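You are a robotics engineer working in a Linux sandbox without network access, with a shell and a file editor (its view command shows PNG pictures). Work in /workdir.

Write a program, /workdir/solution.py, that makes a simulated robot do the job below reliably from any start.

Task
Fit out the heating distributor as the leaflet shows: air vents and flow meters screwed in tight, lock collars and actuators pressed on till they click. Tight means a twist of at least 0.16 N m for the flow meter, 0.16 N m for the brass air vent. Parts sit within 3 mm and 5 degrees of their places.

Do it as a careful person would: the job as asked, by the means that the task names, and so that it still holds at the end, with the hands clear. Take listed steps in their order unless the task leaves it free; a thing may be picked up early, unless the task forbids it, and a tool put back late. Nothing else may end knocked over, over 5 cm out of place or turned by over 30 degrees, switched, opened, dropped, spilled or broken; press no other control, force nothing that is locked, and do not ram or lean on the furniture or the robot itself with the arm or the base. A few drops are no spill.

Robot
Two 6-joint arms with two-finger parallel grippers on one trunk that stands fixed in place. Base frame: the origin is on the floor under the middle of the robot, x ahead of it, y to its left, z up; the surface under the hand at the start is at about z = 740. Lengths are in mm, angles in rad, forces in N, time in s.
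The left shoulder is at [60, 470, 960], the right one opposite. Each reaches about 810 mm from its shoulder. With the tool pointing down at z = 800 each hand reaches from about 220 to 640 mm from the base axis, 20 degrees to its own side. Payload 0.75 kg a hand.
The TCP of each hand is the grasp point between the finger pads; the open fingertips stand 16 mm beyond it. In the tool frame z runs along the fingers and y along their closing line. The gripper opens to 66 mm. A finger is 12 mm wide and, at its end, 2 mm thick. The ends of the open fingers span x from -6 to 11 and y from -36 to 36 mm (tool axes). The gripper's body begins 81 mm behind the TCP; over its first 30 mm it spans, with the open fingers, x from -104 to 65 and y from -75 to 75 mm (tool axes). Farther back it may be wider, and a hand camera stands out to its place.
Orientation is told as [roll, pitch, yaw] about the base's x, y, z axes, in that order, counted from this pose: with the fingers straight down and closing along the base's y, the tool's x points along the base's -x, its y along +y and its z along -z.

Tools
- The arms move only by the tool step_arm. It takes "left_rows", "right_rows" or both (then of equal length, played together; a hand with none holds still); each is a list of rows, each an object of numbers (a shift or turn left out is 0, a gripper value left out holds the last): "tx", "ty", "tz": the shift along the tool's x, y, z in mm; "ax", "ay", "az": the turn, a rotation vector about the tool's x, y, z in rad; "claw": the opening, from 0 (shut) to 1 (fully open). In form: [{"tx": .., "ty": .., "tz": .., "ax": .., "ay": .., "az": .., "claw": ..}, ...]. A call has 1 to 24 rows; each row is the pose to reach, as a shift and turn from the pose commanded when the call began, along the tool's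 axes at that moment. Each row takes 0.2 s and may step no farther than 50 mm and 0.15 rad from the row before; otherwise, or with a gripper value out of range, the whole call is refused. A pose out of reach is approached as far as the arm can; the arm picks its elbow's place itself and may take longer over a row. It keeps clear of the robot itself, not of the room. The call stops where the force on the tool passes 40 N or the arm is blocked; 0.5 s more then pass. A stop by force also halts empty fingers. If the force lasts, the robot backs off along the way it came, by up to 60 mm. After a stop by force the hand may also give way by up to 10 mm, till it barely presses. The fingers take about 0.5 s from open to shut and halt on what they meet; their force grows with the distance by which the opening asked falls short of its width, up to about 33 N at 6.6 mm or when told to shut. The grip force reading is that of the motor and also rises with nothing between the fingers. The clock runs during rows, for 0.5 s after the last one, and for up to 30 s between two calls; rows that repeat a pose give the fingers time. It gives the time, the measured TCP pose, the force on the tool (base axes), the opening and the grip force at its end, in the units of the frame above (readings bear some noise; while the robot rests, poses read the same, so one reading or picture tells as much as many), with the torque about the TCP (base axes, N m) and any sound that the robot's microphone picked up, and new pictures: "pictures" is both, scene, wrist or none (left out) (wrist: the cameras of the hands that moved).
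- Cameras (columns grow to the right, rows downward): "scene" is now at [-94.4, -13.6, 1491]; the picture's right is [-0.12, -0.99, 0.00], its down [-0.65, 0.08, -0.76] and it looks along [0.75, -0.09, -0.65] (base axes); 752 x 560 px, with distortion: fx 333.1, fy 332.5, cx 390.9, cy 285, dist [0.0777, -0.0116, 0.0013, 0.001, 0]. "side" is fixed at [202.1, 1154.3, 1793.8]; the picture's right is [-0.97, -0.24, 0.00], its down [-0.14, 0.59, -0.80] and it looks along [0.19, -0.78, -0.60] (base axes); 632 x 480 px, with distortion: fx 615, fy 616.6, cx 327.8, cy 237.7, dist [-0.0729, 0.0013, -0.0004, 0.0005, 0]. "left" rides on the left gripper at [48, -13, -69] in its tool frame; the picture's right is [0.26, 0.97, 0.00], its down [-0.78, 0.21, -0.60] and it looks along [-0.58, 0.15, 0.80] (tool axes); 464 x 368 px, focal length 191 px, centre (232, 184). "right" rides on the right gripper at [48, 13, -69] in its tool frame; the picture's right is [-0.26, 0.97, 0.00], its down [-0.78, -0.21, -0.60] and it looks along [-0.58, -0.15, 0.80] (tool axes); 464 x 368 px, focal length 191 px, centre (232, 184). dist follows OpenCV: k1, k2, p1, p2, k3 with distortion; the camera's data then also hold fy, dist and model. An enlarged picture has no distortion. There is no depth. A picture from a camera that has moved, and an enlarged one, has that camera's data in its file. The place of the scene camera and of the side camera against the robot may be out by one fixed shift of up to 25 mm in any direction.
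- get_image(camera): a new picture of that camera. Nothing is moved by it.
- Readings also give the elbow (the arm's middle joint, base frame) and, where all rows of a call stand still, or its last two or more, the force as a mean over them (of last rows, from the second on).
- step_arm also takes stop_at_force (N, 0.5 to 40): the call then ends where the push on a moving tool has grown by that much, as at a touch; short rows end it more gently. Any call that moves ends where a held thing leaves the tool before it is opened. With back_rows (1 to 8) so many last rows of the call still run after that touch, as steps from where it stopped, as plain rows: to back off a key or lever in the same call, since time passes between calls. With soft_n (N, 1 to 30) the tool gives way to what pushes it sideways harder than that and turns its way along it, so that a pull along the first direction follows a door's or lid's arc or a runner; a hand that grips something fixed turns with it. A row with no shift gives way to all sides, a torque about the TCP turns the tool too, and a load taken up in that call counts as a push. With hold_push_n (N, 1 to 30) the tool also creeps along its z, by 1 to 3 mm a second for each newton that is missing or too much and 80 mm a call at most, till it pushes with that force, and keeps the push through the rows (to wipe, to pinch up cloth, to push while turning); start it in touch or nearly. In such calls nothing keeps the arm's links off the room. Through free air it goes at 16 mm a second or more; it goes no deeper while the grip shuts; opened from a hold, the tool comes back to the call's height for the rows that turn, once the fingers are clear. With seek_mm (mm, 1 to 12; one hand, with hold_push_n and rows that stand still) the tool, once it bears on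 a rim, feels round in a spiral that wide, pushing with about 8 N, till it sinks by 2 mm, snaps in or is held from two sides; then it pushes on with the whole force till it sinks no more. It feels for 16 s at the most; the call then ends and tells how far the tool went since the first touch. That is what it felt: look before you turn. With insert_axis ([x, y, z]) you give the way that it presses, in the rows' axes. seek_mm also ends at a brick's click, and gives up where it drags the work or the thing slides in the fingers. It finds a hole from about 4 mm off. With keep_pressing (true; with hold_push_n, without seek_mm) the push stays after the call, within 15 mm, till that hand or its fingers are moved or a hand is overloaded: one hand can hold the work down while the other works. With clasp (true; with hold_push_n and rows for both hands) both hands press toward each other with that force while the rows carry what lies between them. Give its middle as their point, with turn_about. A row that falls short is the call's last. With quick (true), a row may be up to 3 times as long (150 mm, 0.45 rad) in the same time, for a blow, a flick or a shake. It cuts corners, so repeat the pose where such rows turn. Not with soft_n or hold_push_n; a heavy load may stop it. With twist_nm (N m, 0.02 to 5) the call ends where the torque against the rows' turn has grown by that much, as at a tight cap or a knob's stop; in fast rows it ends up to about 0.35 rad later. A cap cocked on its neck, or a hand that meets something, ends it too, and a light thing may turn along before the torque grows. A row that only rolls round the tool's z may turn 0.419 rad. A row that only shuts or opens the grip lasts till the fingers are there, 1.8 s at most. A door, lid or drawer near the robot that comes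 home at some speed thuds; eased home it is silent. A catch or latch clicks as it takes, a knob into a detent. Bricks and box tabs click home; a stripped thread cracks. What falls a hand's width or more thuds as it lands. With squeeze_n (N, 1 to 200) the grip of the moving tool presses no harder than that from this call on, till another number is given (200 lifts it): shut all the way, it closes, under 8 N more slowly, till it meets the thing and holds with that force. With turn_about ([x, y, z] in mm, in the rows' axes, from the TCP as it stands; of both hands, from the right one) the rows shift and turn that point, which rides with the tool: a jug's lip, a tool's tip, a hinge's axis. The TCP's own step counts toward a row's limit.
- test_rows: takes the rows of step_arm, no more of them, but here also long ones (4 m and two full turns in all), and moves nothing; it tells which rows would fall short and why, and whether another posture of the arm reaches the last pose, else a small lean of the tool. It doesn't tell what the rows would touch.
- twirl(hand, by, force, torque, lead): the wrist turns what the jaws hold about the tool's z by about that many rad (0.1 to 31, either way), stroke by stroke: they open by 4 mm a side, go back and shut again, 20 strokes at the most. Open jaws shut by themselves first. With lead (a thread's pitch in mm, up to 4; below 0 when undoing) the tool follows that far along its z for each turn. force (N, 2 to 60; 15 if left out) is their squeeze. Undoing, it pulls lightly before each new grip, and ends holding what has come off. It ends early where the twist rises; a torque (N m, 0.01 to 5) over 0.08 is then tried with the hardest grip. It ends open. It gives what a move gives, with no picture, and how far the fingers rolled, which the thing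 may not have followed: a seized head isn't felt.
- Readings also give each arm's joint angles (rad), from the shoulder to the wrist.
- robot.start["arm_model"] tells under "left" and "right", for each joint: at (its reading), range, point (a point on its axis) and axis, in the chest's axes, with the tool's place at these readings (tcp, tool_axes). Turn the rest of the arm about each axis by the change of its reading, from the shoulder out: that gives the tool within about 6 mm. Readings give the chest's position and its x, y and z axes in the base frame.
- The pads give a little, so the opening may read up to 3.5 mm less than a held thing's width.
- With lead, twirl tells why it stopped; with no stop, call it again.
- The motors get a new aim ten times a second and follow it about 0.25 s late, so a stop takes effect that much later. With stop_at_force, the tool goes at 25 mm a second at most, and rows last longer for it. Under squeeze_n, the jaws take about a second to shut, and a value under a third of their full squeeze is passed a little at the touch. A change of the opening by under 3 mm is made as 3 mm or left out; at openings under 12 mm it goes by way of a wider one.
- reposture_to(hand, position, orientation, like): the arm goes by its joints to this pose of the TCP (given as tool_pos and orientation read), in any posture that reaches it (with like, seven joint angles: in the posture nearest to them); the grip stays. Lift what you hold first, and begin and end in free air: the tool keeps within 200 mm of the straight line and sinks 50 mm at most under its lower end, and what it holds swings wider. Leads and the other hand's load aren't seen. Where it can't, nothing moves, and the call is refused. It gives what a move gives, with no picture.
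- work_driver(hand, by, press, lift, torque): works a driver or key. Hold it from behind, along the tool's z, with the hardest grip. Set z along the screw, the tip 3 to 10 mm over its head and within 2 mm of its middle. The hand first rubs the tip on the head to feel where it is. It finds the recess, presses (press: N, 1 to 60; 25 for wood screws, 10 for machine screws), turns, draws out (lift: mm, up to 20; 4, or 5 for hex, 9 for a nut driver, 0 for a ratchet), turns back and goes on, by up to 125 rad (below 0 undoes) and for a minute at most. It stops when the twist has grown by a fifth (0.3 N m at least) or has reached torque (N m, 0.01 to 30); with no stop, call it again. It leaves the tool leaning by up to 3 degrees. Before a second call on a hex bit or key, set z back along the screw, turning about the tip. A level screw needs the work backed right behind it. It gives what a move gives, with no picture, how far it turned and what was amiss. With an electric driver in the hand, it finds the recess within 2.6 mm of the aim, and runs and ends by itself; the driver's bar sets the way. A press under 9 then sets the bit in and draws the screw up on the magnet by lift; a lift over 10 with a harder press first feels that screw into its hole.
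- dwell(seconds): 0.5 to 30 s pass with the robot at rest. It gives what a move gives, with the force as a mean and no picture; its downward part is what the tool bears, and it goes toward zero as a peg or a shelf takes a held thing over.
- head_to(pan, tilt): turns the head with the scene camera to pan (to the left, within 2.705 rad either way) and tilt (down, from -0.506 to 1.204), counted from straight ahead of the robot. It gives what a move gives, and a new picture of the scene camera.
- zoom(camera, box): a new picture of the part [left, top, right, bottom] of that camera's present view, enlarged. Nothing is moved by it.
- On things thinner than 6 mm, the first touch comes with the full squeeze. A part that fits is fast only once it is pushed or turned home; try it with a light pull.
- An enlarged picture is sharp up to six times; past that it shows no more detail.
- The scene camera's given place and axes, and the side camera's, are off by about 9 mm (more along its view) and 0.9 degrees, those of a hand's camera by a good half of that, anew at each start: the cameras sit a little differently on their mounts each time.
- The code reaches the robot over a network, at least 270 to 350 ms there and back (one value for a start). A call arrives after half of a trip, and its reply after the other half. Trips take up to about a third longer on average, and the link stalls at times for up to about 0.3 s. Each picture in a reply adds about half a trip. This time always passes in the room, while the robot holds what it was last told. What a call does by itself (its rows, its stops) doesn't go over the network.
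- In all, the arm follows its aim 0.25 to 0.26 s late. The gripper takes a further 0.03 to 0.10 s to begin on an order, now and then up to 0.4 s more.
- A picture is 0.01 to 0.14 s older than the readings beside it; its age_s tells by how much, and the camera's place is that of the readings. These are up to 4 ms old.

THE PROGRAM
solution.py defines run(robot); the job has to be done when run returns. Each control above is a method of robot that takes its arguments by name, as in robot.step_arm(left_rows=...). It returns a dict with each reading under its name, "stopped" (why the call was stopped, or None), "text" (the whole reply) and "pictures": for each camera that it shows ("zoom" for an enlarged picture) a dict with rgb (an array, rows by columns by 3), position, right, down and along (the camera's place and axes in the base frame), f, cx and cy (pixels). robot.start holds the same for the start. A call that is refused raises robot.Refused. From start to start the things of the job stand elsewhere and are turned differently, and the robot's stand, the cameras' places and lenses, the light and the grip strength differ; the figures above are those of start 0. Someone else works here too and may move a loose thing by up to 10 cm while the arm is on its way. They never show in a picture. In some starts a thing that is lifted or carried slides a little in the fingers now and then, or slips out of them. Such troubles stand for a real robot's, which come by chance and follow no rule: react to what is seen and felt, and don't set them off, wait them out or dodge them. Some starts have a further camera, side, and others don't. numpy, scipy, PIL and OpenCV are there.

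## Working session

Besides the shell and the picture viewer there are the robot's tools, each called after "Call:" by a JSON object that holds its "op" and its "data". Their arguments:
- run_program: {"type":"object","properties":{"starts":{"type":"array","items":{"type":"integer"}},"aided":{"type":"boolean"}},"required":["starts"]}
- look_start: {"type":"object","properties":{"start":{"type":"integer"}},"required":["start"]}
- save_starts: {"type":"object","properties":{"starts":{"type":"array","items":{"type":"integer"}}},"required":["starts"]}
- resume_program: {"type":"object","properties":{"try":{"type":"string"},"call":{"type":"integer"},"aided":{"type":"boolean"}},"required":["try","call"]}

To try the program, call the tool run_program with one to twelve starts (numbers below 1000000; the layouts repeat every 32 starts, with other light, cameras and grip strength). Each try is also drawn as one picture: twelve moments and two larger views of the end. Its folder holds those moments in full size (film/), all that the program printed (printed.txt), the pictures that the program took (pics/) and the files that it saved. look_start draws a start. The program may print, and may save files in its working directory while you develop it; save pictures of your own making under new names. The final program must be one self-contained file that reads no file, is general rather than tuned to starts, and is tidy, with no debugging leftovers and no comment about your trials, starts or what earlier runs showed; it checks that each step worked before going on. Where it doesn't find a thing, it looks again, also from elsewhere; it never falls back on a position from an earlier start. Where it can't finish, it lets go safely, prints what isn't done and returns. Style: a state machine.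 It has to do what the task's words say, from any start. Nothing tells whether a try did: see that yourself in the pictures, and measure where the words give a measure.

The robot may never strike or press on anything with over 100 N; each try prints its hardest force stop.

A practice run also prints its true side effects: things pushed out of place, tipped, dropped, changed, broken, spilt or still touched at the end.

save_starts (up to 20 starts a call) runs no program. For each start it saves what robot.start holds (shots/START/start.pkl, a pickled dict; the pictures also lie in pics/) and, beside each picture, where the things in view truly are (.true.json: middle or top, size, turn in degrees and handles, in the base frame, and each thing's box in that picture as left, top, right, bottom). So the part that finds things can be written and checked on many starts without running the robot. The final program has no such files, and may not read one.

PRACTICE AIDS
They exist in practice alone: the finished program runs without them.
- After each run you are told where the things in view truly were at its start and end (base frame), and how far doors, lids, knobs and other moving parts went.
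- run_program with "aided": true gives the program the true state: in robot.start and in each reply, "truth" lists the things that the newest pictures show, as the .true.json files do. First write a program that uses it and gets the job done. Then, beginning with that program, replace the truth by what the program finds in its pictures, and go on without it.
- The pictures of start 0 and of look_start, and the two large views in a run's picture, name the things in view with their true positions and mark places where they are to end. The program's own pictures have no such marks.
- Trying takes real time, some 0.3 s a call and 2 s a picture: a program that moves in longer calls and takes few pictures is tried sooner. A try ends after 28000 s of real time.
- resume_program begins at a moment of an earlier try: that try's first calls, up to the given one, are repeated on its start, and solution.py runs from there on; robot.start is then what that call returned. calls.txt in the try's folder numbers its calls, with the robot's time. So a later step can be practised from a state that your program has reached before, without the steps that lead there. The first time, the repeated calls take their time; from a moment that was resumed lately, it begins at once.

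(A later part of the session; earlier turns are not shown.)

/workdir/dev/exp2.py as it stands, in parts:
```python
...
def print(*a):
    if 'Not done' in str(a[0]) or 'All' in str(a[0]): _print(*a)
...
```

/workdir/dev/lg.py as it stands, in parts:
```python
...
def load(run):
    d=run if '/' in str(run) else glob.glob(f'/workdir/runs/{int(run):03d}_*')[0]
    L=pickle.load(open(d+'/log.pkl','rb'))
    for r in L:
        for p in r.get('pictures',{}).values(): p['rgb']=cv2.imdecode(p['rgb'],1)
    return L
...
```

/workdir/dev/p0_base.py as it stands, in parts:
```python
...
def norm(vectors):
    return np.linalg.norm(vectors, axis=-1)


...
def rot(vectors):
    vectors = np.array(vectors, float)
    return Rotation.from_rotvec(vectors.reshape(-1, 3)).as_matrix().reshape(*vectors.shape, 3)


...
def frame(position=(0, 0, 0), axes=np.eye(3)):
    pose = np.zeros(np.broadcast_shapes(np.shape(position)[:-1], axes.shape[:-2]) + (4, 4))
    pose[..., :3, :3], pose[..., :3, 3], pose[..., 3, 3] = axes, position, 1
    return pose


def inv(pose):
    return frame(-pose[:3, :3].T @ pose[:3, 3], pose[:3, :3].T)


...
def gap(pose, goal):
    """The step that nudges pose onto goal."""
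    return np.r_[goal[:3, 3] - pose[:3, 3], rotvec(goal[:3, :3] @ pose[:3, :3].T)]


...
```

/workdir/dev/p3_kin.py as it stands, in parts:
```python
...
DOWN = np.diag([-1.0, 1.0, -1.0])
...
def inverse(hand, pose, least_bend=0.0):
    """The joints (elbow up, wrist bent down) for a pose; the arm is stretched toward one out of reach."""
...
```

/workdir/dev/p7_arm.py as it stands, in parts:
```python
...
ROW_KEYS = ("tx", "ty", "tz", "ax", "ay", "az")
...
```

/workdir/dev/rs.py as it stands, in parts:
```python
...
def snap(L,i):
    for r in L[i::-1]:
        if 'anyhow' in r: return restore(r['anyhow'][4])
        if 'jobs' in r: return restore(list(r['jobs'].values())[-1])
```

```bash
cd /workdir/dev; export OMP_NUM_THREADS=1 OPENBLAS_NUM_THREADS=1; cat q1.py tq.sh tr.sh rs.py; ./tr.sh 023_start5 1300 1345; python3 q1.py 023_start5 1322 1340
```

```text
from dv import *
L=load(sys.argv[1]); 
for i in range(int(sys.argv[2]),int(sys.argv[3])):
    r=L[i]
    if r['name']!='step_arm': print(i,r['name']); continue
    h='left' if 'left_rows' in r['args'] else 'right'
    rows=r['args'][h+'_rows']
    tr=[t for t in r.get('truth') or [] if len(sys.argv)>4 and sys.argv[4] in t['name']]
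    print(i,r['tag'],h[0],len(rows),np.array(r[h+'_tool_pos']),'F',np.array(r[h+'_ft_force']),'T',np.array(r[h+'_torque']),'w',r[h+'_grip_width'],'J',np.array(r[h+'_joint angles'])[[1,3,4,5,6]],'STOP' if r['stopped'] else '',r.get('heard') or '')
#!/bin/bash
# short trace of a run: drops, setbacks, moves and good hand finds
awk -v a=${2:-0} -v b=${3:-99999} '{k=substr($1,2)+0; if(k<a||k>b) next} /SETBACK forced/{next} /anyhow/{ if($0 !~ / 16 0\./) {n++; next} } /DROP|SETBACK|  move |anyhow|LOOK_AROUND|LAY_DOWN|Trace|Error|pop/{ if(n>1) printf "(%d looks) ",n; n=0; print}' /workdir/runs/$1/trace.txt | sed 's/  */ /g; s/\[ /[/g; s/; the commanded.*//; s/ (the readings.*//; s/±0//; s/stopped in row [0-9]* ([a-z]* hand): //; s/\([0-9][0-9]\)\.[0-9]*\([] ]\)/\1\2/g; s/air vent/vent/; s/flow meter/meter/; s/lock collar/collar/' | cut -c1-130
#!/bin/bash
# tr.sh run from to [grep -v pattern]
awk -v a=$2 -v b=$3 '{k=substr($1,2)+0; if(k<a||k>b) next} /stroke/{n++; if(n>1 && $4=="False" && $5=="0.2") next} !/stroke/{n=0} /torque grew|CHOOSE|SURVEY/{next} {print}' /workdir/runs/$1/trace.txt | grep -Ev "${4:-zzzz}" | sed 's/  */ /g; s/; the commanded.*//; s/ yaw.*//' | cut -c1-150
from dv import *
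exec(open('/workdir/dev/p9_job.py').read())
KN={k.name:k for k in KINDS}
def ds(s): return '%s t%.2f h%.0f±%.0f m%.1f'%(s.arm.hand[0],np.arctan2(s.hold[0,2],-s.hold[2,2]),np.degrees(s.heading),np.degrees(s.sweep),s.merit) if s else 'NONE'
def restore(S):
    w=World(S['dist']); w.leaflet=S['leaflet']; w.block=S['block']
    w.loose=[Part(KN[n],p,s) for n,p,s in S['loose']]
    for seat,(p,d) in zip(w.seats,S['seats']):
        seat.done=d; seat.part=p and Part(KN[p[0]],p[1],p[2])
    arms=[]
    for a in S['arms']:
        arm=Arm.__new__(Arm); arm.failures=[]; arm.__dict__.update(a); arm.held=None; arms.append(arm)
    return w,arms
def snap(L,i):
    for r in L[i::-1]:
        if 'anyhow' in r: return restore(r['anyhow'][4])
        if 'jobs' in r: return restore(list(r['jobs'].values())[-1])
[1307] loose act[325 50] block True
[1307] move actuator [325. 50. 740.] r t0.70 h30±0 m8.1 -> [606.8 -83.6 811.5] 6.9
[1307] PICK t=2778 cpu=370
[1311] find 0.54 n128 [ 2.5 -0.3 -1. ] TRUE d[3.2 0.1 0. ] tilt 0
[1314] find 0.61 n150 [ 0. -0.3 0.4] TRUE d[0.6 0.4 1. ] tilt 0
[1317] closed 41.6 F[0.3 4.5 6. ] Tz -0.23
[1320] hold 0.62 w 41.6 tip [ 2.1 -0. 31.9] tilt [-0.3 0.3] TRUE d[-0.2 0.1 1. ] tilt 0
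[1320] PUT t=2806 cpu=371
[1324] bearings True 0.39 n403 [0.2 0.3 5.2]
[1325] hold 0.63 w 41.6 tip [ 2.1 0. 31.9] tilt [3.9 1.4] TRUE d[ 0.7 0.3 -2.6] tilt 4
[1328] settled [-32.6 6.2 161.8]
[1329] bearings True 0.40 n275 [-0.7 -0.7 -4.4]
[1330] hold 0.63 w 41.6 tip [ 2.1 0. 31.9] tilt [0.9 0.9] TRUE d[-0.9 -0.7 -1.4] tilt 1
[1333] settled [-204.2 64.7 -90. ]
[1334] lower True [-198.6 83.2 -76.5] to 0.0 F[ 8.9 10.6 16.4] Tz 0.16
[1335] bearings False 0.00 n0 [0. 0. 0.]
[1336] hold 0.36 w 41.6 tip [ 7. 0. 35.3] tilt [-57.3 -1.2] 
[1336] SETBACK the actuator does not go in
[1336] RECOVER t=2836 cpu=376
[1340] PUT t=2846 cpu=376
[1340] SETBACK there is no room for the actuator as it sits in the fingers
[1340] RECOVER t=2846 cpu=376
[1344] LAY_DOWN t=2859 cpu=376Traceback (most recent call last):
  File "/workdir/dev/q1.py", line 2, in <module>
    L=load(sys.argv[1]);
  File "/workdir/dev/lg.py", line 5, in load
    d=run if '/' in str(run) else glob.glob(f'/workdir/runs/{int(run):03d}_*')[0]
                                                             ~~~^^^^^
ValueError: invalid literal for int() with base 10: '023_start5'
```

```bash
cd /workdir/dev; export OMP_NUM_THREADS=1 OPENBLAS_NUM_THREADS=1; cat lg.py dv.py; python3 q1.py /workdir/runs/023_start5 1320 1340; cat > q8.py <<'E'
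from rs import *
L=load('/workdir/runs/023_start5')
for i in range(1320,1335):
    r=L[i]
    if r['name']=='step_arm':
        print(i,np.array(r['right_joint angles']).round(3).tolist(),r['right_orientation'])
        print('   ',[np.round([x[k] for k in ROW_KEYS],2).tolist() for x in r['args']['right_rows'][-2:]])
E
python3 q8.py
```

```text
import pickle, cv2, numpy as np, glob, sys
sys.path.insert(0,'/workdir')
from mont import mont
def load(run):
    d=run if '/' in str(run) else glob.glob(f'/workdir/runs/{int(run):03d}_*')[0]
    L=pickle.load(open(d+'/log.pkl','rb'))
    for r in L:
        for p in r.get('pictures',{}).values(): p['rgb']=cv2.imdecode(p['rgb'],1)
    return L
def pics(L,tag): return [p for r in L if r['tag']==tag for p in r['pictures'].values()]
from lg import *
for f in ('p0_base','p1_solid','p2_vision','p3_kin','p4_model','p5_world','p6_survey','p7_arm','p8_plan'): exec(open(f'/workdir/dev/{f}.py').read())
np.set_printoptions(precision=2,suppress=True,linewidth=200)
def draw(pic,solids,pose,others=(),S=2,col=(0,255,0),base=None,flip=False,spacing=2.5):
    im=cv2.resize(pic.rgb,None,fx=S,fy=S,interpolation=cv2.INTER_CUBIC).clip(0,255).astype('u1') if base is None else base
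    e=Edges(pic,solids,pose,others,spacing=spacing)
    for p,pl in zip(e.place(pose)[0],e.plain):
        q=(p+0.5)*S-0.5
        cv2.circle(im,(int(q[0]*16),int(q[1]*16)),10,(255,0,255) if pl else col,-1,cv2.LINE_AA,4)
    return im[::-1,::-1].copy() if flip else im
def filepic(f):
    import json
    from PIL import Image
    d=json.load(open(f+'.json')); d['rgb']=np.array(Image.open(f+'.png').convert('RGB')); return Picture(d)
def P(r): return Picture(list(r['pictures'].values())[0])
1320 zoom
1321 put r 24 [572.2 -55.1 999.1] F [-3.2 -0.6  0.3] T [-0.1   0.06  0.04] w 41.6 J [ 1.02  0.28  0.6   1.41 -0.82]  
1322 put r 8 [572.1 -54.9 999.4] F [-1.5 -1.5  0. ] T [-0.1   0.07  0.05] w 41.6 J [ 1.02  0.28  0.6   1.41 -0.82]  
1323 put r 6 [571.1 -56.6 991.8] F [ 1.  -0.8 -2.8] T [-0.05  0.23  0.14] w 41.6 J [ 1.06  0.22  0.59  1.45 -0.8 ]  
1324 get_image
1325 zoom
1326 put r 6 [ 570.6  -58.8 1019.2] F [ 2.4  1.6 -3.9] T [ 0.18 -0.14 -0.07] w 41.6 J [ 1.02  0.2   0.58  1.46 -0.78]  
1327 put r 7 [ 569.   -60.5 1028.5] F [ 1.3  1.1 -5.6] T [-0.03  0.06  0.02] w 41.6 J [ 1.01  0.2   0.58  1.47 -0.78]  
1328 put r 7 [ 567.5  -65.2 1044.8] F [ 1.7  1.5 -4.8] T [ 0.2  -0.11 -0.09] w 41.6 J [ 0.98  0.2   0.57  1.48 -0.78]  
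1329 get_image
1330 zoom
1331 put r 8 [ 453.9 -154.7  978.4] F [11.6  6.1  0.9] T [-0.05  0.25  0.08] w 41.6 J [ 0.37  1.39  0.38  1.19 -1.12]  
1332 put r 10 [364.3 -67.  852.9] F [-7.2 -6.3  0.8] T [-0.07  0.17  0.18] w 41.6 J [ 0.56  1.58  0.69  0.94 -1.03]  
1333 put r 23 [404.1  -6.5 790.2] F [-12.6 -13.2  28.4] T [0.06 0.   0.2 ] w 41.6 J [ 0.78  1.47  0.96  0.63 -3.07]  
1334 put r 2 [384.5  -8.6 771.6] F [ 8.9 10.6 16.4] T [ 0.31 -0.15  0.16] w 41.6 J [ 0.78  1.52  0.96  0.6  -3.08]  
1335 get_image
1336 zoom
1337 recover r 16 [383.2 -10.4 771.9] F [ 2.5  5.3 15.7] T [ 0.38 -0.39 -0.34] w 41.6 J [ 0.78  1.52  0.94  0.6  -3.06]  
1338 recover r 4 [382.9 -66.2 771.4] F [ 2.6 12.3 18.3] T [ 0.32  0.32 -0.02] w 41.6 J [ 0.67  1.69  0.79  0.55 -2.96]  
1339 recover r 7 [379.9 -47.5 771.5] F [-3.4  8.6 23.9] T [0.36 0.35 0.06] w 41.6 J [ 0.7   1.64  0.83  0.56 -2.99]  
1321 [0.511, 1.019, 0.0, 0.278, 0.597, 1.414, -0.822] [0.11, -0.726, 1.326]
    [[-216.18, -202.35, -4.93, -0.56, 0.09, -0.63], [-224.45, -219.36, -6.23, -0.6, 0.04, -0.68]]
1322 [0.511, 1.019, 0.0, 0.278, 0.602, 1.414, -0.824] [0.112, -0.729, 1.328]
    [[48.9, -33.77, 51.25, 0.01, -0.06, -0.06], [67.05, -36.24, 71.51, -0.0, -0.05, -0.04]]
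1323 [0.511, 1.056, 0.0, 0.222, 0.593, 1.45, -0.798] [0.132, -0.707, 1.312]
    [[53.28, -11.12, 22.23, 0.06, 0.02, 0.0], [71.78, -17.1, 32.74, 0.08, 0.03, -0.0]]
1326 [0.511, 1.021, 0.0, 0.204, 0.581, 1.459, -0.784] [0.091, -0.73, 1.33]
    [[71.84, 3.58, 15.93, 0.08, 0.07, -0.01], [93.86, 1.04, 25.47, 0.1, 0.09, -0.01]]
1327 [0.511, 1.009, 0.0, 0.195, 0.576, 1.47, -0.775] [0.079, -0.731, 1.335]
    [[99.33, 32.44, 8.44, 0.05, 0.16, -0.02], [120.68, 35.56, 17.53, 0.06, 0.19, -0.03]]
1328 [0.508, 0.981, 0.0, 0.197, 0.569, 1.482, -0.775] [0.054, -0.736, 1.352]
    [[106.18, 57.35, -2.53, 0.01, 0.22, -0.06], [126.3, 64.94, 6.07, 0.0, 0.26, -0.07]]
1331 [0.538, 0.37, 0.0, 1.391, 0.382, 1.187, -1.117] [0.012, -0.414, 1.541]
    [[117.15, 90.01, -22.66, -0.06, 0.3, -0.13], [128.8, 94.89, -13.81, -0.07, 0.33, -0.15]]
1332 [0.719, 0.559, 0.0, 1.578, 0.686, 0.944, -1.033] [0.361, -0.449, 1.272]
    [[-17.99, 97.9, 127.69, -0.29, -0.08, 0.2], [-23.21, 89.31, 165.14, -0.25, -0.07, 0.26]]
1333 [0.764, 0.777, 0.0, 1.471, 0.956, 0.634, -3.068] [-0.688, -0.058, 3.129]
    [[8.91, -41.88, 90.4, 0.15, 0.0, -1.8], [-3.07, -61.68, 105.94, 0.24, -0.0, -1.78]]
1334 [0.792, 0.784, 0.0, 1.52, 0.962, 0.602, -3.084] [-0.654, -0.065, -3.138]
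    [[-23.85, 11.88, 4.53, -0.04, -0.03, -0.01], [-23.85, 11.88, 4.53, -0.04, -0.03, -0.01]]
```

```bash
cd /workdir/dev; export OMP_NUM_THREADS=1 OPENBLAS_NUM_THREADS=1; ls /workdir/runs/023_start5 | head -20; sed -n 1319,1326p /workdir/runs/023_start5/calls.txt | cut -c1-200; cat > q8.py <<'E'
from rs import *
L=load('/workdir/runs/023_start5')
for i in (1321,1322,1323):
    r=L[i]; print({k:v for k,v in r.items() if k not in('truth','args','pictures','jobs') and 'left' not in k})
w,arms=snap(L,1320); a=arms[1]; print(a.sag,a.way,a.errors.round(3))
c=a.command
for i in (1321,1322,1323):
    rows=L[i]['args']['right_rows']
    P=[c@frame([x[k] for k in ROW_KEYS[:3]],rot([x[k] for k in ROW_KEYS[3:]])) for x in rows]
    for p in P[::2]+P[-1:]: print(i,p[:3,3],inverse('right',p).round(3).tolist())
    c=P[-1]
E
python3 q8.py
```

```text
calls.txt
film
film.png
log.pkl
pics
printed.txt
solution.py
trace.txt
1319 2806.2 s step_arm
1320 2806.7 s zoom
1321 2813.6 s step_arm
1322 2814.7 s step_arm
1323 2815.7 s step_arm
1324 2816.1 s get_image
1325 2817.4 s zoom
1326 2819.5 s step_arm
{'stopped': None, 'time': 2813.6, 'right_tool_pos': [572.2, -55.1, 999.1], 'right_orientation': [0.11, -0.726, 1.326], 'right_ft_force': [-3.2, -0.6, 0.3], 'right_torque': [-0.1, 0.06, 0.04], 'right_grip_width': 41.6, 'right_gripper_force': 33.3, 'right_joint angles': [0.511, 1.019, 0.0, 0.278, 0.597, 1.414, -0.822], 'right_elbow': [310.1, -330.0, 1065.9], "right joints allow a turn about the tool's z of": [0.0, 0.0], 'chest position': [0.1, 0.1, 960.1], 'chest axes': [[1.0, 0.0, 0.0], [0.0, 1.0, 0.0], [0.0, 0.0, 1.0]], 'head pan, tilt': [-0.002, 0.85], 'name': 'step_arm', 'tag': 'put'}
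{'stopped': None, 'time': 2814.7, 'right_tool_pos': [572.1, -54.9, 999.4], 'right_orientation': [0.112, -0.729, 1.328], 'right_ft_force': [-1.5, -1.5, 0.0], 'right_torque': [-0.1, 0.07, 0.05], 'right_grip_width': 41.6, 'right_gripper_force': 32.9, 'right_joint angles': [0.511, 1.019, 0.0, 0.278, 0.602, 1.414, -0.824], 'right_elbow': [310.1, -330.0, 1065.9], 'right hand out of reach, approached as far as the arm can': 'row 1 (row 1: the arm is stretched; short by 21.0 mm and 0.087 rad)', "right joints allow a turn about the tool's z of": [3.84, -2.269], 'chest position': [0.1, 0.1, 960.1], 'chest axes': [[1.0, 0.0, 0.0], [0.0, 1.0, 0.0], [0.0, 0.0, 1.0]], 'head pan, tilt': [-0.002, 0.85], 'name': 'step_arm', 'tag': 'put'}
{'stopped': None, 'time': 2815.7, 'right_tool_pos': [571.1, -56.6, 991.8], 'right_orientation': [0.132, -0.707, 1.312], 'right_ft_force': [1.0, -0.8, -2.8], 'right_torque': [-0.05, 0.23, 0.14], 'right_grip_width': 41.6, 'right_gripper_force': 33.2, 'right_joint angles': [0.511, 1.056, 0.0, 0.222, 0.593, 1.45, -0.798], 'right_elbow': [313.1, -328.1, 1056.0], 'right hand out of reach, approached as far as the arm can': 'row 1 (row 1: the arm is stretched; short by 20.0 mm and 0.017 rad)', "right joints allow a turn about the tool's z of": [3.84, -2.269], 'chest position': [0.1, 0.1, 960.1], 'chest axes': [[1.0, 0.0, 0.0], [0.0, 1.0, 0.0], [0.0, 0.0, 1.0]], 'head pan, tilt': [-0.002, 0.85], 'name': 'step_arm', 'tag': 'put'}
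[-0.   -0.02  0.05 -0.03 -0.03  0.01] [ 1. -1. -1.  1.  1. -1.] [  7.67 -15.14  -1.33  -0.     0.     0.01   0.01   0.    -0.    -0.06   0.01   0.01  -3.33  -6.93   2.92  -0.    -0.01   0.  ]
1321 [318.04  72.02 888.84] [1.264, -0.744, 1.169, -0.682, 0.71, 1.248]
1321 [315.37  71.34 938.93] [1.264, -0.816, 1.116, -0.588, 0.803, 1.123]
1321 [312.73  70.56 989.01] [1.264, -0.869, 1.032, -0.512, 0.912, 1.011]
1321 [ 311.44   70.11 1014.02] [1.264, -0.886, 0.977, -0.481, 0.973, 0.96]
1321 [348.49  62.77 982.  ] [1.172, -0.794, 0.887, -0.355, 1.017, 0.749]
1321 [381.78  53.37 976.37] [1.084, -0.743, 0.797, -0.228, 1.061, 0.538]
1321 [414.    42.6  972.64] [0.996, -0.693, 0.706, -0.102, 1.104, 0.327]
1321 [445.36  30.2  971.14] [0.907, -0.642, 0.616, 0.024, 1.148, 0.116]
1321 [475.94  15.78 972.07] [0.819, -0.592, 0.526, 0.15, 1.192, -0.095]
1321 [505.68  -1.15 975.54] [0.731, -0.541, 0.436, 0.276, 1.236, -0.306]
1321 [534.3  -21.07 981.54] [0.643, -0.491, 0.346, 0.403, 1.28, -0.518]
1321 [561.36 -44.43 989.96] [0.555, -0.44, 0.256, 0.529, 1.324, -0.729]
1321 [574.13 -57.51 995.  ] [0.511, -0.415, 0.21, 0.592, 1.346, -0.834]
1322 [ 586.27  -71.57 1000.56] [0.467, -0.389, 0.165, 0.655, 1.367, -0.94]
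1322 [ 586.27  -71.57 1000.56] [0.467, -0.389, 0.165, 0.655, 1.367, -0.94]
1322 [598.05 -66.17 947.47] [0.467, -0.331, 0.23, 0.672, 1.267, -1.002]
1322 [600.59 -65.65 921.57] [0.467, -0.364, 0.387, 0.705, 1.147, -1.09]
1322 [600.66 -65.87 894.27] [0.467, -0.332, 0.41, 0.715, 1.119, -1.112]
1323 [596.4  -66.64 931.82] [0.471, -0.424, 0.471, 0.707, 1.108, -1.107]
1323 [600.75 -78.22 885.83] [0.457, -0.409, 0.587, 0.73, 1.01, -1.19]
1323 [604.84 -89.25 840.49] [0.444, -0.364, 0.644, 0.752, 0.936, -1.261]
1323 [608.6  -95.77 819.7 ] [0.435, -0.34, 0.666, 0.768, 0.894, -1.305]
```

```bash
cd /workdir/dev; export OMP_NUM_THREADS=1 OPENBLAS_NUM_THREADS=1; cat > q8.py <<'E'
import pickle,glob,collections
keys=collections.Counter()
for d in sorted(glob.glob('/workdir/runs/0[12]*')):
    try: L=pickle.load(open(d+'/log.pkl','rb'))
    except Exception as e: continue
    for i,r in enumerate(L):
        for k in r:
            keys[k.replace('left','H').replace('right','H')]+=1
            if 'reach' in k:
                h=k.split()[0]; print(d[-11:],i,r['tag'],len(r['args'][h+'_rows']),r[k][:110],r[h+'_joint angles'][3])
print(keys)
E
python3 q8.py | tail -60
```

```text
/023_start5 1333 put 23 row 23 (row 23: joint 6 at its end (1 is at the shoulder); short by 9.0 mm and 0.035 rad) 1.471
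/023_start5 1337 recover 16 row 1 (row 1: joint 6 at its end (1 is at the shoulder); short by 13.0 mm and 0.122 rad) 1.522
/023_start5 1355 lay_down 21 row 4 (row 4: joint 6 at its end (1 is at the shoulder); short by 43.0 mm and 0.07 rad) 2.332
/023_start5 1356 examine 24 row 18 (row 18: joint 6 at its end (1 is at the shoulder); short by 17.0 mm and 0.087 rad) 2.388
/023_start5 1358 examine 20 row 17 (row 17: the arm would meet the robot's body; short by 17.0 mm and 0.122 rad) 2.487
/023_start5 1360 survey 24 row 2 (row 2: the arm would meet the robot's body; short by 14.0 mm and 0.07 rad) 2.431
/023_start5 1361 survey 17 row 1 (row 1: the arm would meet the robot's body; short by 6.0 mm and 0.07 rad) 2.426
/023_start5 1362 survey 18 row 1 (row 1: the arm would meet the robot's body; short by 10.0 mm and 0.105 rad) 2.426
/023_start5 1365 look_around 20 row 14 (row 14: the arm would meet the robot's body; short by 9.0 mm and 0.105 rad) 2.545
/023_start5 1366 look_around 16 row 1 (row 1: the arm would meet the robot's body; short by 13.0 mm and 0.122 rad) 2.545
/023_start5 1370 look_around 16 row 16 (row 16: joint 5 at its end (1 is at the shoulder); short by 14.0 mm and 0.087 rad) 0.89
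/023_start5 1372 look_around 24 row 11 (row 11: joint 5 at its end (1 is at the shoulder); short by 15.0 mm and 0.052 rad) 0.984
/023_start5 1374 look_around 24 row 1 (row 1: joint 5 at its end (1 is at the shoulder); short by 22.0 mm and 0.052 rad) 1.087
/023_start5 1375 look_around 9 row 6 (row 6: the arm is stretched; short by 12.0 mm and 0.017 rad) 0.251
/023_start5 1378 choose 24 row 24 (row 24: the arm is stretched; short by 8.0 mm and 0.017 rad) 0.302
/023_start5 1379 choose 13 row 1 (row 1: the arm is stretched; short by 20.0 mm and 0.035 rad) 0.293
/023_start5 1380 choose 23 row 7 (row 7: the arm is stretched; short by 13.0 mm and 0.017 rad) 0.237
/023_start5 1388 examine 24 row 4 (row 4: joint 5 at its end (1 is at the shoulder); short by 27.0 mm and 0.087 rad) 1.018
/023_start5 1390 examine 24 row 3 (row 3: joint 5 at its end (1 is at the shoulder); short by 34.0 mm and 0.052 rad) 0.775
/023_start5 1399 survey 24 row 4 (row 4: the arm is stretched; short by 24.0 mm and 0.07 rad) 0.291
/023_start5 1401 survey 24 row 1 (row 1: the arm is stretched; short by 19.0 mm and 0.122 rad) 0.309
/023_start5 1402 survey 12 row 1 (row 1: the arm is stretched; short by 7.0 mm and 0.052 rad) 0.26
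/023_start5 1405 choose 24 row 2 (row 2: joint 5 at its end (1 is at the shoulder); short by 13.0 mm and 0.07 rad) 0.492
/023_start5 1406 choose 19 row 1 (row 1: joint 5 at its end (1 is at the shoulder); short by 28.0 mm and 0.122 rad) 0.492
/023_start5 1407 choose 24 row 1 (row 1: joint 5 at its end (1 is at the shoulder); short by 26.0 mm and 0.122 rad) 0.49
/023_start5 1408 choose 14 row 1 (row 1: joint 5 at its end (1 is at the shoulder); short by 23.0 mm and 0.105 rad) 0.457
/023_start5 1416 examine 24 row 2 (row 2: the arm is stretched; short by 4.0 mm and 0.052 rad) 0.305
/023_start5 1417 examine 24 row 16 (row 16: the arm is stretched; short by 15.0 mm and 0.07 rad) 0.218
/023_start5 1418 examine 13 row 1 (row 1: the arm is stretched; short by 7.0 mm and 0.035 rad) 0.197
/023_start5 1419 examine 24 row 1 (row 1: the arm is stretched; short by 20.0 mm and 0.122 rad) 0.195
/023_start5 1420 examine 13 row 4 (row 4: joint 5 at its end (1 is at the shoulder); short by 10.0 mm and 0.017 rad) 0.726
/023_start5 1421 examine 12 row 3 (row 3: the arm is stretched; short by 40.0 mm and 0.087 rad) 0.251
/023_start5 1425 examine 24 row 1 (row 1: the arm is stretched; short by 26.0 mm and 0.035 rad) 0.22
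/023_start5 1426 examine 5 row 1 (row 1: joint 5 at its end (1 is at the shoulder); short by 6.0 mm and 0.017 rad) 0.56
/023_start5 1427 examine 24 row 20 (row 20: the arm is stretched; short by 27.0 mm and 0.052 rad) 0.265
/023_start5 1428 examine 19 row 1 (row 1: the arm is stretched; short by 34.0 mm and 0.07 rad) 0.237
/023_start5 1436 survey 24 row 14 (row 14: the arm is stretched; short by 8.0 mm and 0.087 rad) 0.265
/023_start5 1438 survey 22 row 19 (row 19: the arm is stretched; short by 8.0 mm and 0.035 rad) 0.312
/023_start5 1441 choose 24 row 11 (row 11: the arm is stretched; short by 10.0 mm and 0.017 rad) 0.284
/023_start5 1443 choose 24 row 13 (row 13: joint 6 at its end (1 is at the shoulder); short by 9.0 mm and 0.035 rad) 1.196
/023_start5 1444 choose 3 row 2 (row 2: joint 6 at its end (1 is at the shoulder); short by 27.0 mm and 0.105 rad) 1.168
/023_start5 1452 examine 24 row 1 (row 1: joint 6 at its end (1 is at the shoulder); short by 45.0 mm and 0.122 rad) 1.159
/023_start5 1454 examine 21 row 5 (row 5: the arm is stretched; short by 24.0 mm and 0.052 rad) 0.257
/023_start5 1462 survey 24 row 2 (row 2: joint 6 at its end (1 is at the shoulder); short by 24.0 mm and 0.087 rad) 0.522
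/023_start5 1463 survey 13 row 9 (row 9: joint 2 at its end (1 is at the shoulder); short by 17.0 mm and 0.052 rad) 0.265
/023_start5 1464 survey 24 row 2 (row 2: joint 2 at its end (1 is at the shoulder); short by 22.0 mm and 0.14 rad) 0.236
/023_start5 1465 survey 12 row 1 (row 1: joint 2 at its end (1 is at the shoulder); short by 20.0 mm and 0.052 rad) 0.236
/023_start5 1469 choose 17 row 8 (row 8: joint 2 at its end (1 is at the shoulder); short by 10.0 mm and 0.052 rad) 0.52
/023_start5 1470 choose 24 row 4 (row 4: joint 5 at its end (1 is at the shoulder); short by 16.0 mm and 0.105 rad) 0.703
/023_start5 1471 choose 11 row 4 (row 4: joint 6 at its end (1 is at the shoulder); short by 41.0 mm and 0.07 rad) 1.269
/023_start5 1479 examine 24 row 2 (row 2: joint 5 at its end (1 is at the shoulder); short by 11.0 mm and 0.07 rad) 1.107
/023_start5 1480 examine 24 row 11 (row 11: joint 2 at its end (1 is at the shoulder); short by 8.0 mm and 0.017 rad) 0.476
/023_start5 1481 examine 21 row 2 (row 2: joint 2 at its end (1 is at the shoulder); short by 12.0 mm and 0.017 rad) 0.597
/023_start5 1489 survey 24 row 15 (row 15: joint 5 at its end (1 is at the shoulder); short by 12.0 mm and 0.017 rad) 1.176
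/023_start5 1490 survey 18 row 2 (row 2: joint 5 at its end (1 is at the shoulder); short by 12.0 mm and 0.017 rad) 1.223
/023_start5 1491 survey 20 row 1 (row 1: joint 5 at its end (1 is at the shoulder); short by 32.0 mm and 0.035 rad) 1.223
/023_start5 1495 finish 24 row 7 (row 7: joint 5 at its end (1 is at the shoulder); short by 8.0 mm and 0.035 rad) 0.607
/023_start5 1497 finish 24 row 13 (row 13: joint 5 at its end (1 is at the shoulder); short by 28.0 mm and 0.105 rad) 0.848
/023_start5 1498 finish 15 row 9 (row 9: joint 6 at its end (1 is at the shoulder); short by 26.0 mm and 0.07 rad) 1.276
Counter({'H_tool_pos': 44648, 'H_orientation': 44648, 'H_ft_force': 44648, 'H_torque': 44648, 'H_grip_width': 44648, 'H_gripper_force': 44648, 'H_joint angles': 44648, 'H_elbow': 44648, 'stopped': 27783, 'truth': 27783, 'pictures': 27783, 'name': 27783, 'args': 27783, 'tag': 27783, 'time': 22324, 'chest position': 22324, 'chest axes': 22324, 'head pan, tilt': 22324, "H joints allow a turn about the tool's z of": 22065, 'H_mean force': 6538, 'cam': 4427, 'hold': 4427, 'mount': 4427, 'width': 4427, 'stops so far': 4410, 'taken': 2656, 'est': 1186, 'jobs': 1030, 'text': 734, 'anyhow': 346, 'heard': 122, 'drop': 96, '3.38 times; it has an f, cx and cy of its own': 90, '3.10 times; it has an f, cx and cy of its own': 85, '3.08 times; it has an f, cx and cy of its own': 81, 'H hand out of reach, approached as far as the arm can': 75, '3.12 times; it has an f, cx and cy of its own': 70, '3.11 times; it has an f, cx and cy of its own': 70, '2.91 times; it has an f, cx and cy of its own': 70, '1.80 times; it has an f, cx and cy of its own': 64, '1.75 times; it has an f, cx and cy of its own': 64, '1.79 times; it has an f, cx and cy of its own': 61, '3.76 times; it has an f, cx and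 cy of its own': 59, '3.75 times; it has an f, cx and cy of its own': 59, '1.76 times; it has an f, cx and cy of its own': 55, 'notes': 54, '1.77 times; it has an f, cx and cy of its own': 54, '3.37 times; it has an f, cx and cy of its own': 51, '2.89 times; it has an f, cx and cy of its own': 49, '1.78 times; it has an f, cx and cy of its own': 45, '1.64 times; it has an f, cx and cy of its own': 42, '3.54 times; it has an f, cx and cy of its own': 42, '3.14 times; it has an f, cx and cy of its own': 41, '3.52 times; it has an f, cx and cy of its own': 41, '3.36 times; it has an f, cx and cy of its own': 40, '1.81 times; it has an f, cx and cy of its own': 39, '1.72 times; it has an f, cx and cy of its own': 36, 'stopped in row 3 (H hand)': 36, '2.81 times; it has an f, cx and cy of its own': 35, '3.05 times; it has an f, cx and cy of its own': 32, 'snap': 32, 'stopped in row 4 (H hand)': 31, '1.63 times; it has an f, cx and cy of its own': 30, '1.59 times; it has an f, cx and cy of its own': 29, '1.82 times; it has an f, cx and cy of its own': 28, '1.70 times; it has an f, cx and cy of its own': 28, '1.62 times; it has an f, cx and cy of its own': 24, '1.92 times; it has an f, cx and cy of its own': 24, '1.66 times; it has an f, cx and cy of its own': 23, '1.94 times; it has an f, cx and cy of its own': 22, '2.02 times; it has an f, cx and cy of its own': 21, 'stopped in row 5 (H hand)': 21, '1.85 times; it has an f, cx and cy of its own': 21, '1.73 times; it has an f, cx and cy of its own': 21, '1.61 times; it has an f, cx and cy of its own': 19, '1.65 times; it has an f, cx and cy of its own': 19, '2.79 times; it has an f, cx and cy of its own': 19, '3.48 times; it has an f, cx and cy of its own': 18, '1.69 times; it has an f, cx and cy of its own': 18, '1.68 times;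 it has an f, cx and cy of its own': 18, '1.93 times; it has an f, cx and cy of its own': 18, '1.71 times; it has an f, cx and cy of its own': 17, '1.83 times; it has an f, cx and cy of its own': 17, '2.09 times; it has an f, cx and cy of its own': 17, '1.86 times; it has an f, cx and cy of its own': 16, '2.88 times; it has an f, cx and cy of its own': 16, '3.46 times; it has an f, cx and cy of its own': 16, '1.74 times; it has an f, cx and cy of its own': 15, '1.58 times; it has an f, cx and cy of its own': 15, '1.60 times; it has an f, cx and cy of its own': 15, '1.45 times; it has an f, cx and cy of its own': 15, '1.96 times; it has an f, cx and cy of its own': 14, '1.84 times; it has an f, cx and cy of its own': 14, '1.43 times; it has an f, cx and cy of its own': 14, '2.77 times; it has an f, cx and cy of its own': 14, '1.91 times; it has an f, cx and cy of its own': 14, '2.00 times; it has an f, cx and cy of its own': 14, '1.89 times; it has an f, cx and cy of its own': 14, '1.97 times; it has an f, cx and cy of its own': 13, 'stopped in row 6 (H hand)': 13, '1.90 times; it has an f, cx and cy of its own': 13, 'stopped in row 2 (H hand)': 13, '1.48 times; it has an f, cx and cy of its own': 13, '1.57 times; it has an f, cx and cy of its own': 13, '1.50 times; it has an f, cx and cy of its own': 12, '2.07 times; it has an f, cx and cy of its own': 12, '1.51 times; it has an f, cx and cy of its own': 12, '1.56 times; it has an f, cx and cy of its own': 12, '2.73 times; it has an f, cx and cy of its own': 12, '2.92 times; it has an f, cx and cy of its own': 11, '1.54 times; it has an f, cx and cy of its own': 11, '2.14 times; it has an f, cx and cy of its own': 11, '1.55 times; it has an f, cx and cy of its own': 11, '2.12 times; it has an f, cx and cy of its own': 10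, '2.11 times; it has an f, cx and cy of its own': 10, '2.56 times; it has an f, cx and cy of its own': 10, '2.03 times; it has an f, cx and cy of its own': 10, '1.98 times; it has an f, cx and cy of its own': 9, '1.99 times; it has an f, cx and cy of its own': 9, '2.04 times; it has an f, cx and cy of its own': 9, 'stopped in row 7 (H hand)': 9, '2.59 times; it has an f, cx and cy of its own': 9, '2.61 times; it has an f, cx and cy of its own': 9, '2.96 times; it has an f, cx and cy of its own': 9, '1.42 times; it has an f, cx and cy of its own': 9, '2.85 times; it has an f, cx and cy of its own': 9, '1.53 times; it has an f, cx and cy of its own': 9, '1.47 times; it has an f, cx and cy of its own': 9, '2.57 times; it has an f, cx and cy of its own': 9, '2.06 times; it has an f, cx and cy of its own': 9, '2.86 times; it has an f, cx and cy of its own': 9, 'stopped in row 8 (H hand)': 8, '2.01 times; it has an f, cx and cy of its own': 8, '2.78 times; it has an f, cx and cy of its own': 8, '2.08 times; it has an f, cx and cy of its own': 8, '1.87 times; it has an f, cx and cy of its own': 8, '3.09 times; it has an f, cx and cy of its own': 8, '2.26 times; it has an f, cx and cy of its own': 8, 'stopped in row 1 (H hand)': 7, '2.13 times; it has an f, cx and cy of its own': 7, '1.88 times; it has an f, cx and cy of its own': 7, '2.76 times; it has an f, cx and cy of its own': 7, '2.83 times; it has an f, cx and cy of its own': 7, '1.67 times; it has an f, cx and cy of its own': 7, '2.72 times; it has an f, cx and cy of its own': 7, '1.95 times; it has an f, cx and cy of its own': 7, '2.68 times; it has an f, cx and cy of its own': 7, '2.18 times; it has an f, cx and cy of its own': 6, '2.60 times; it has an f, cx and cy of its own': 6, '1.44 times; it has an f, cx and cy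 of its own': 6, '2.62 times; it has an f, cx and cy of its own': 6, '2.87 times; it has an f, cx and cy of its own': 6, 'stopped in row 9 (H hand)': 5, '2.75 times; it has an f, cx and cy of its own': 5, 'stopped in row 12 (H hand)': 5, '2.80 times; it has an f, cx and cy of its own': 5, '2.69 times; it has an f, cx and cy of its own': 5, '2.24 times; it has an f, cx and cy of its own': 5, '2.67 times; it has an f, cx and cy of its own': 5, '2.21 times; it has an f, cx and cy of its own': 4, '2.28 times; it has an f, cx and cy of its own': 4, '2.17 times; it has an f, cx and cy of its own': 4, '4.94 times; it has an f, cx and cy of its own': 4, '2.90 times; it has an f, cx and cy of its own': 4, '2.94 times; it has an f, cx and cy of its own': 4, '2.93 times; it has an f, cx and cy of its own': 4, '2.19 times; it has an f, cx and cy of its own': 4, '1.49 times; it has an f, cx and cy of its own': 4, '2.82 times; it has an f, cx and cy of its own': 4, '2.05 times; it has an f, cx and cy of its own': 4, '2.84 times; it has an f, cx and cy of its own': 4, '2.25 times; it has an f, cx and cy of its own': 4, '3.15 times; it has an f, cx and cy of its own': 4, '3.16 times; it has an f, cx and cy of its own': 4, '2.15 times; it has an f, cx and cy of its own': 4, '2.98 times; it has an f, cx and cy of its own': 4, '3.00 times; it has an f, cx and cy of its own': 3, 'stopped in row 11 (H hand)': 3, '4.71 times; it has an f, cx and cy of its own': 3, '5.01 times; it has an f, cx and cy of its own': 3, '2.58 times; it has an f, cx and cy of its own': 3, '2.53 times; it has an f, cx and cy of its own': 3, '2.46 times; it has an f, cx and cy of its own': 3, '4.88 times; it has an f, cx and cy of its own': 3, '4.61 times; it has an f, cx and cy of its own': 3, '1.40 times; it has an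 f, cx and cy of its own': 3, '2.10 times; it has an f, cx and cy of its own': 3, '2.63 times; it has an f, cx and cy of its own': 3, '2.70 times; it has an f, cx and cy of its own': 3, '2.65 times; it has an f, cx and cy of its own': 3, '2.33 times; it has an f, cx and cy of its own': 3, '1.41 times; it has an f, cx and cy of its own': 3, '5.47 times; it has an f, cx and cy of its own': 3, '1.36 times; it has an f, cx and cy of its own': 3, '1.34 times; it has an f, cx and cy of its own': 3, 'stopped in row 14 (H hand)': 3, '1.35 times; it has an f, cx and cy of its own': 3, '2.22 times; it has an f, cx and cy of its own': 3, '4.89 times; it has an f, cx and cy of its own': 3, '5.25 times; it has an f, cx and cy of its own': 3, '5.99 times; it has an f, cx and cy of its own': 3, '1.38 times; it has an f, cx and cy of its own': 3, '3.02 times; it has an f, cx and cy of its own': 2, '4.99 times; it has an f, cx and cy of its own': 2, '3.89 times; it has an f, cx and cy of its own': 2, '3.84 times; it has an f, cx and cy of its own': 2, '3.66 times; it has an f, cx and cy of its own': 2, '6.01 times; it has an f, cx and cy of its own': 2, '2.20 times; it has an f, cx and cy of its own': 2, '4.21 times; it has an f, cx and cy of its own': 2, '4.29 times; it has an f, cx and cy of its own': 2, '5.42 times; it has an f, cx and cy of its own': 2, '4.23 times; it has an f, cx and cy of its own': 2, '4.66 times; it has an f, cx and cy of its own': 2, '5.96 times; it has an f, cx and cy of its own': 2, '3.61 times; it has an f, cx and cy of its own': 2, '4.36 times; it has an f, cx and cy of its own': 2, '5.85 times; it has an f, cx and cy of its own': 2, '4.57 times; it has an f, cx and cy of its own': 2, '4.54 times; it has an f, cx and cy of its own': 2, '3.64 times; it has an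 f, cx and cy of its own': 2, '2.95 times; it has an f, cx and cy of its own': 2, 'stopped in row 16 (H hand)': 2, '5.63 times; it has an f, cx and cy of its own': 2, '2.99 times; it has an f, cx and cy of its own': 2, '2.97 times; it has an f, cx and cy of its own': 2, 'stopped in row 13 (H hand)': 2, '5.29 times; it has an f, cx and cy of its own': 2, '1.46 times; it has an f, cx and cy of its own': 2, '4.49 times; it has an f, cx and cy of its own': 2, '2.55 times; it has an f, cx and cy of its own': 2, '5.00 times; it has an f, cx and cy of its own': 2, '5.80 times; it has an f, cx and cy of its own': 2, '5.48 times; it has an f, cx and cy of its own': 2, '5.64 times; it has an f, cx and cy of its own': 2, '1.52 times; it has an f, cx and cy of its own': 2, '3.29 times; it has an f, cx and cy of its own': 2, '3.28 times; it has an f, cx and cy of its own': 2, '3.13 times; it has an f, cx and cy of its own': 2, '4.09 times; it has an f, cx and cy of its own': 2, '4.20 times; it has an f, cx and cy of its own': 2, '4.13 times; it has an f, cx and cy of its own': 2, '3.47 times; it has an f, cx and cy of its own': 2, '3.03 times; it has an f, cx and cy of its own': 1, '2.40 times; it has an f, cx and cy of its own': 1, '5.26 times; it has an f, cx and cy of its own': 1, '5.10 times; it has an f, cx and cy of its own': 1, '3.97 times; it has an f, cx and cy of its own': 1, '3.98 times; it has an f, cx and cy of its own': 1, '5.37 times; it has an f, cx and cy of its own': 1, '4.18 times; it has an f, cx and cy of its own': 1, '4.19 times; it has an f, cx and cy of its own': 1, '4.92 times; it has an f, cx and cy of its own': 1, '4.69 times; it has an f, cx and cy of its own': 1, '5.54 times; it has an f, cx and cy of its own': 1, '4.32 times; it has an f, cx and cy of its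 own': 1, '4.33 times; it has an f, cx and cy of its own': 1, '5.39 times; it has an f, cx and cy of its own': 1, '5.50 times; it has an f, cx and cy of its own': 1, '3.91 times; it has an f, cx and cy of its own': 1, '3.90 times; it has an f, cx and cy of its own': 1, '5.98 times; it has an f, cx and cy of its own': 1, '4.67 times; it has an f, cx and cy of its own': 1, '4.46 times; it has an f, cx and cy of its own': 1, '4.64 times; it has an f, cx and cy of its own': 1, '4.65 times; it has an f, cx and cy of its own': 1, '4.63 times; it has an f, cx and cy of its own': 1, '5.58 times; it has an f, cx and cy of its own': 1, '5.82 times; it has an f, cx and cy of its own': 1, '3.63 times; it has an f, cx and cy of its own': 1, '4.72 times; it has an f, cx and cy of its own': 1, '3.68 times; it has an f, cx and cy of its own': 1, '3.69 times; it has an f, cx and cy of its own': 1, 'stopped in row 17 (H hand)': 1, '2.16 times; it has an f, cx and cy of its own': 1, '3.51 times; it has an f, cx and cy of its own': 1, 'stopped in row 10 (H hand)': 1, '2.74 times; it has an f, cx and cy of its own': 1, '5.93 times; it has an f, cx and cy of its own': 1, '2.31 times; it has an f, cx and cy of its own': 1, '2.23 times; it has an f, cx and cy of its own': 1, '5.51 times; it has an f, cx and cy of its own': 1, '2.27 times; it has an f, cx and cy of its own': 1, '4.77 times; it has an f, cx and cy of its own': 1, '5.24 times; it has an f, cx and cy of its own': 1, '5.44 times; it has an f, cx and cy of its own': 1, '4.80 times; it has an f, cx and cy of its own': 1, '5.77 times; it has an f, cx and cy of its own': 1, '6.04 times; it has an f, cx and cy of its own': 1, '5.67 times; it has an f, cx and cy of its own': 1, '5.57 times; it has an f, cx and cy of its own': 1, '5.84 times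; it has an f, cx and cy of its own': 1, '5.41 times; it has an f, cx and cy of its own': 1, '5.14 times; it has an f, cx and cy of its own': 1, '5.06 times; it has an f, cx and cy of its own': 1, '5.23 times; it has an f, cx and cy of its own': 1, '5.69 times; it has an f, cx and cy of its own': 1, '6.03 times; it has an f, cx and cy of its own': 1, '1.29 times; it has an f, cx and cy of its own': 1, '5.61 times; it has an f, cx and cy of its own': 1, '4.07 times; it has an f, cx and cy of its own': 1, '3.27 times; it has an f, cx and cy of its own': 1, '3.26 times; it has an f, cx and cy of its own': 1, '3.58 times; it has an f, cx and cy of its own': 1, '4.06 times; it has an f, cx and cy of its own': 1, '2.71 times; it has an f, cx and cy of its own': 1, '3.43 times; it has an f, cx and cy of its own': 1, '3.78 times; it has an f, cx and cy of its own': 1, '2.66 times; it has an f, cx and cy of its own': 1, '3.82 times; it has an f, cx and cy of its own': 1, '3.81 times; it has an f, cx and cy of its own': 1, '3.06 times; it has an f, cx and cy of its own': 1, '4.51 times; it has an f, cx and cy of its own': 1, '3.57 times; it has an f, cx and cy of its own': 1, '3.77 times; it has an f, cx and cy of its own': 1, '3.99 times; it has an f, cx and cy of its own': 1, '3.96 times; it has an f, cx and cy of its own': 1, '4.79 times; it has an f, cx and cy of its own': 1, '3.93 times; it has an f, cx and cy of its own': 1, '3.18 times; it has an f, cx and cy of its own': 1, '3.79 times; it has an f, cx and cy of its own': 1, '4.24 times; it has an f, cx and cy of its own': 1, '1.16 times; it has an f, cx and cy of its own': 1, '1.00 times; it has an f, cx and cy of its own': 1, '5.04 times; it has an f, cx and cy of its own': 1, '3.21 times; it has an f, cx and cy of its own':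 1, '3.24 times; it has an f, cx and cy of its own': 1})
```

```bash
cd /workdir/dev; export OMP_NUM_THREADS=1 OPENBLAS_NUM_THREADS=1; sed -i '$d' q8.py; python3 q8.py | grep -v 023_start5 | cut -c1-140 | head -20; cat > q9.py <<'E'
from rs import *
import pickle
L=pickle.load(open('/workdir/runs/023_start5/log.pkl','rb'))
def pose(r,h): return frame(r[h+'_tool_pos'],Rotation.from_euler('xyz',r[h+'_orientation']).as_matrix()@DOWN)
S=[(i,r) for i,r in enumerate(L) if r['name']=='step_arm' and 'right_rows' in r['args']]
n=0
for (i,a),(j,b) in zip(S,S[1:]):
    ka=[k for k in a if 'reach' in k]; kb=[k for k in b if 'reach' in k]
    if ka and not kb and n<12:
        n+=1
        x=b['args']['right_rows'][-1]; step=frame([x[k] for k in ROW_KEYS[:3]],rot([x[k] for k in ROW_KEYS[3:]]))
        c=pose(b,'right')@inv(step)
        print(i,j,a[ka[0]][:70],len(a['args']['right_rows']),'| start of next - reading',gap(pose(a,'right'),c), 'len',norm(step[:3,3]).round())
E
python3 q9.py
```

```text
/017_start5 38 pick 1 row 1 (row 1: joint 2 at its end (1 is at the shoulder); short by 12.0 mm and 0.0 rad) 0.611
/017_start5 40 pick 1 row 1 (row 1: joint 2 at its end (1 is at the shoulder); short by 18.0 mm and 0.0 rad) 0.63
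/017_start5 41 pick 1 row 1 (row 1: joint 2 at its end (1 is at the shoulder); short by 21.0 mm and 0.017 rad) 0.66
/017_start5 50 recover 4 row 4 (row 4: the arm is stretched; short by 10.0 mm and 0.017 rad) 0.251
/018_start3 1058 put 24 row 24 (row 24: the arm is stretched; short by 19.0 mm and 0.0 rad) 0.216
/020_start1 104 pick 3 row 3 (row 3: joint 5 at its end (1 is at the shoulder); short by 24.0 mm and 0.0 rad) 0.461
/020_start7 131 pick 11 row 11 (row 11: joint 2, 5 at its end (1 is at the shoulder); short by 4.0 mm and 0.087 rad) 0.585
/020_start7 133 pick 3 row 3 (row 3: joint 5 at its end (1 is at the shoulder); short by 23.0 mm and 0.0 rad) 0.691
/020_start7 134 pick 2 row 1 (row 1: joint 5 at its end (1 is at the shoulder); short by 6.0 mm and 0.035 rad) 0.705
/020_start7 135 pick 2 row 2 (row 2: joint 5 at its end (1 is at the shoulder); short by 9.0 mm and 0.0 rad) 0.75
/021_start2 1240 pick 1 row 1 (row 1: joint 2 at its end (1 is at the shoulder); short by 13.0 mm and 0.017 rad) 0.716
1328 1331 row 1 (row 1: the arm is stretched; short by 19.0 mm and 0.017 rad) 7 | start of next - reading [ 1.85 -5.26  6.82  0.   -0.   -0.01] len 161.0
1333 1334 row 23 (row 23: joint 6 at its end (1 is at the shoulder); short by 9. 23 | start of next - reading [ 4.92  3.6  -8.75  0.   -0.01 -0.01] len 27.0
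1337 1338 row 1 (row 1: joint 6 at its end (1 is at the shoulder); short by 13.0 16 | start of next - reading [-6.33  6.15  2.92  0.    0.02  0.02] len 62.0
1356 1357 row 18 (row 18: joint 6 at its end (1 is at the shoulder); short by 17 24 | start of next - reading [ 0.21 -1.03  1.01 -0.   -0.   -0.  ] len 16.0
1366 1368 row 1 (row 1: the arm would meet the robot's body; short by 13.0 mm an 16 | start of next - reading [-0.64  0.88  0.72 -0.    0.    0.  ] len 240.0
1372 1373 row 11 (row 11: joint 5 at its end (1 is at the shoulder); short by 15 24 | start of next - reading [0.3 0.1 0.3 0.  0.  0. ] len 0.0
1388 1389 row 4 (row 4: joint 5 at its end (1 is at the shoulder); short by 27.0 24 | start of next - reading [-6.26  2.42  0.69 -0.02 -0.01  0.  ] len 125.0
1399 1400 row 4 (row 4: the arm is stretched; short by 24.0 mm and 0.07 rad) 24 | start of next - reading [ 1.1  -2.3  -0.4   0.01  0.   -0.  ] len 0.0
1436 1437 row 14 (row 14: the arm is stretched; short by 8.0 mm and 0.087 rad) 24 | start of next - reading [ 5.   -1.8  -6.9   0.01 -0.   -0.  ] len 319.0
1441 1442 row 11 (row 11: the arm is stretched; short by 10.0 mm and 0.017 rad) 24 | start of next - reading [ -1.95   0.28 -14.59   0.03   0.02   0.01] len 173.0
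1452 1453 row 1 (row 1: joint 6 at its end (1 is at the shoulder); short by 45.0 24 | start of next - reading [ 0.9  -1.84  3.21 -0.01 -0.    0.  ] len 37.0
1465 1468 row 1 (row 1: joint 2 at its end (1 is at the shoulder); short by 20.0 12 | start of next - reading [ 1.26  0.33  0.57 -0.   -0.    0.  ] len 223.0
```

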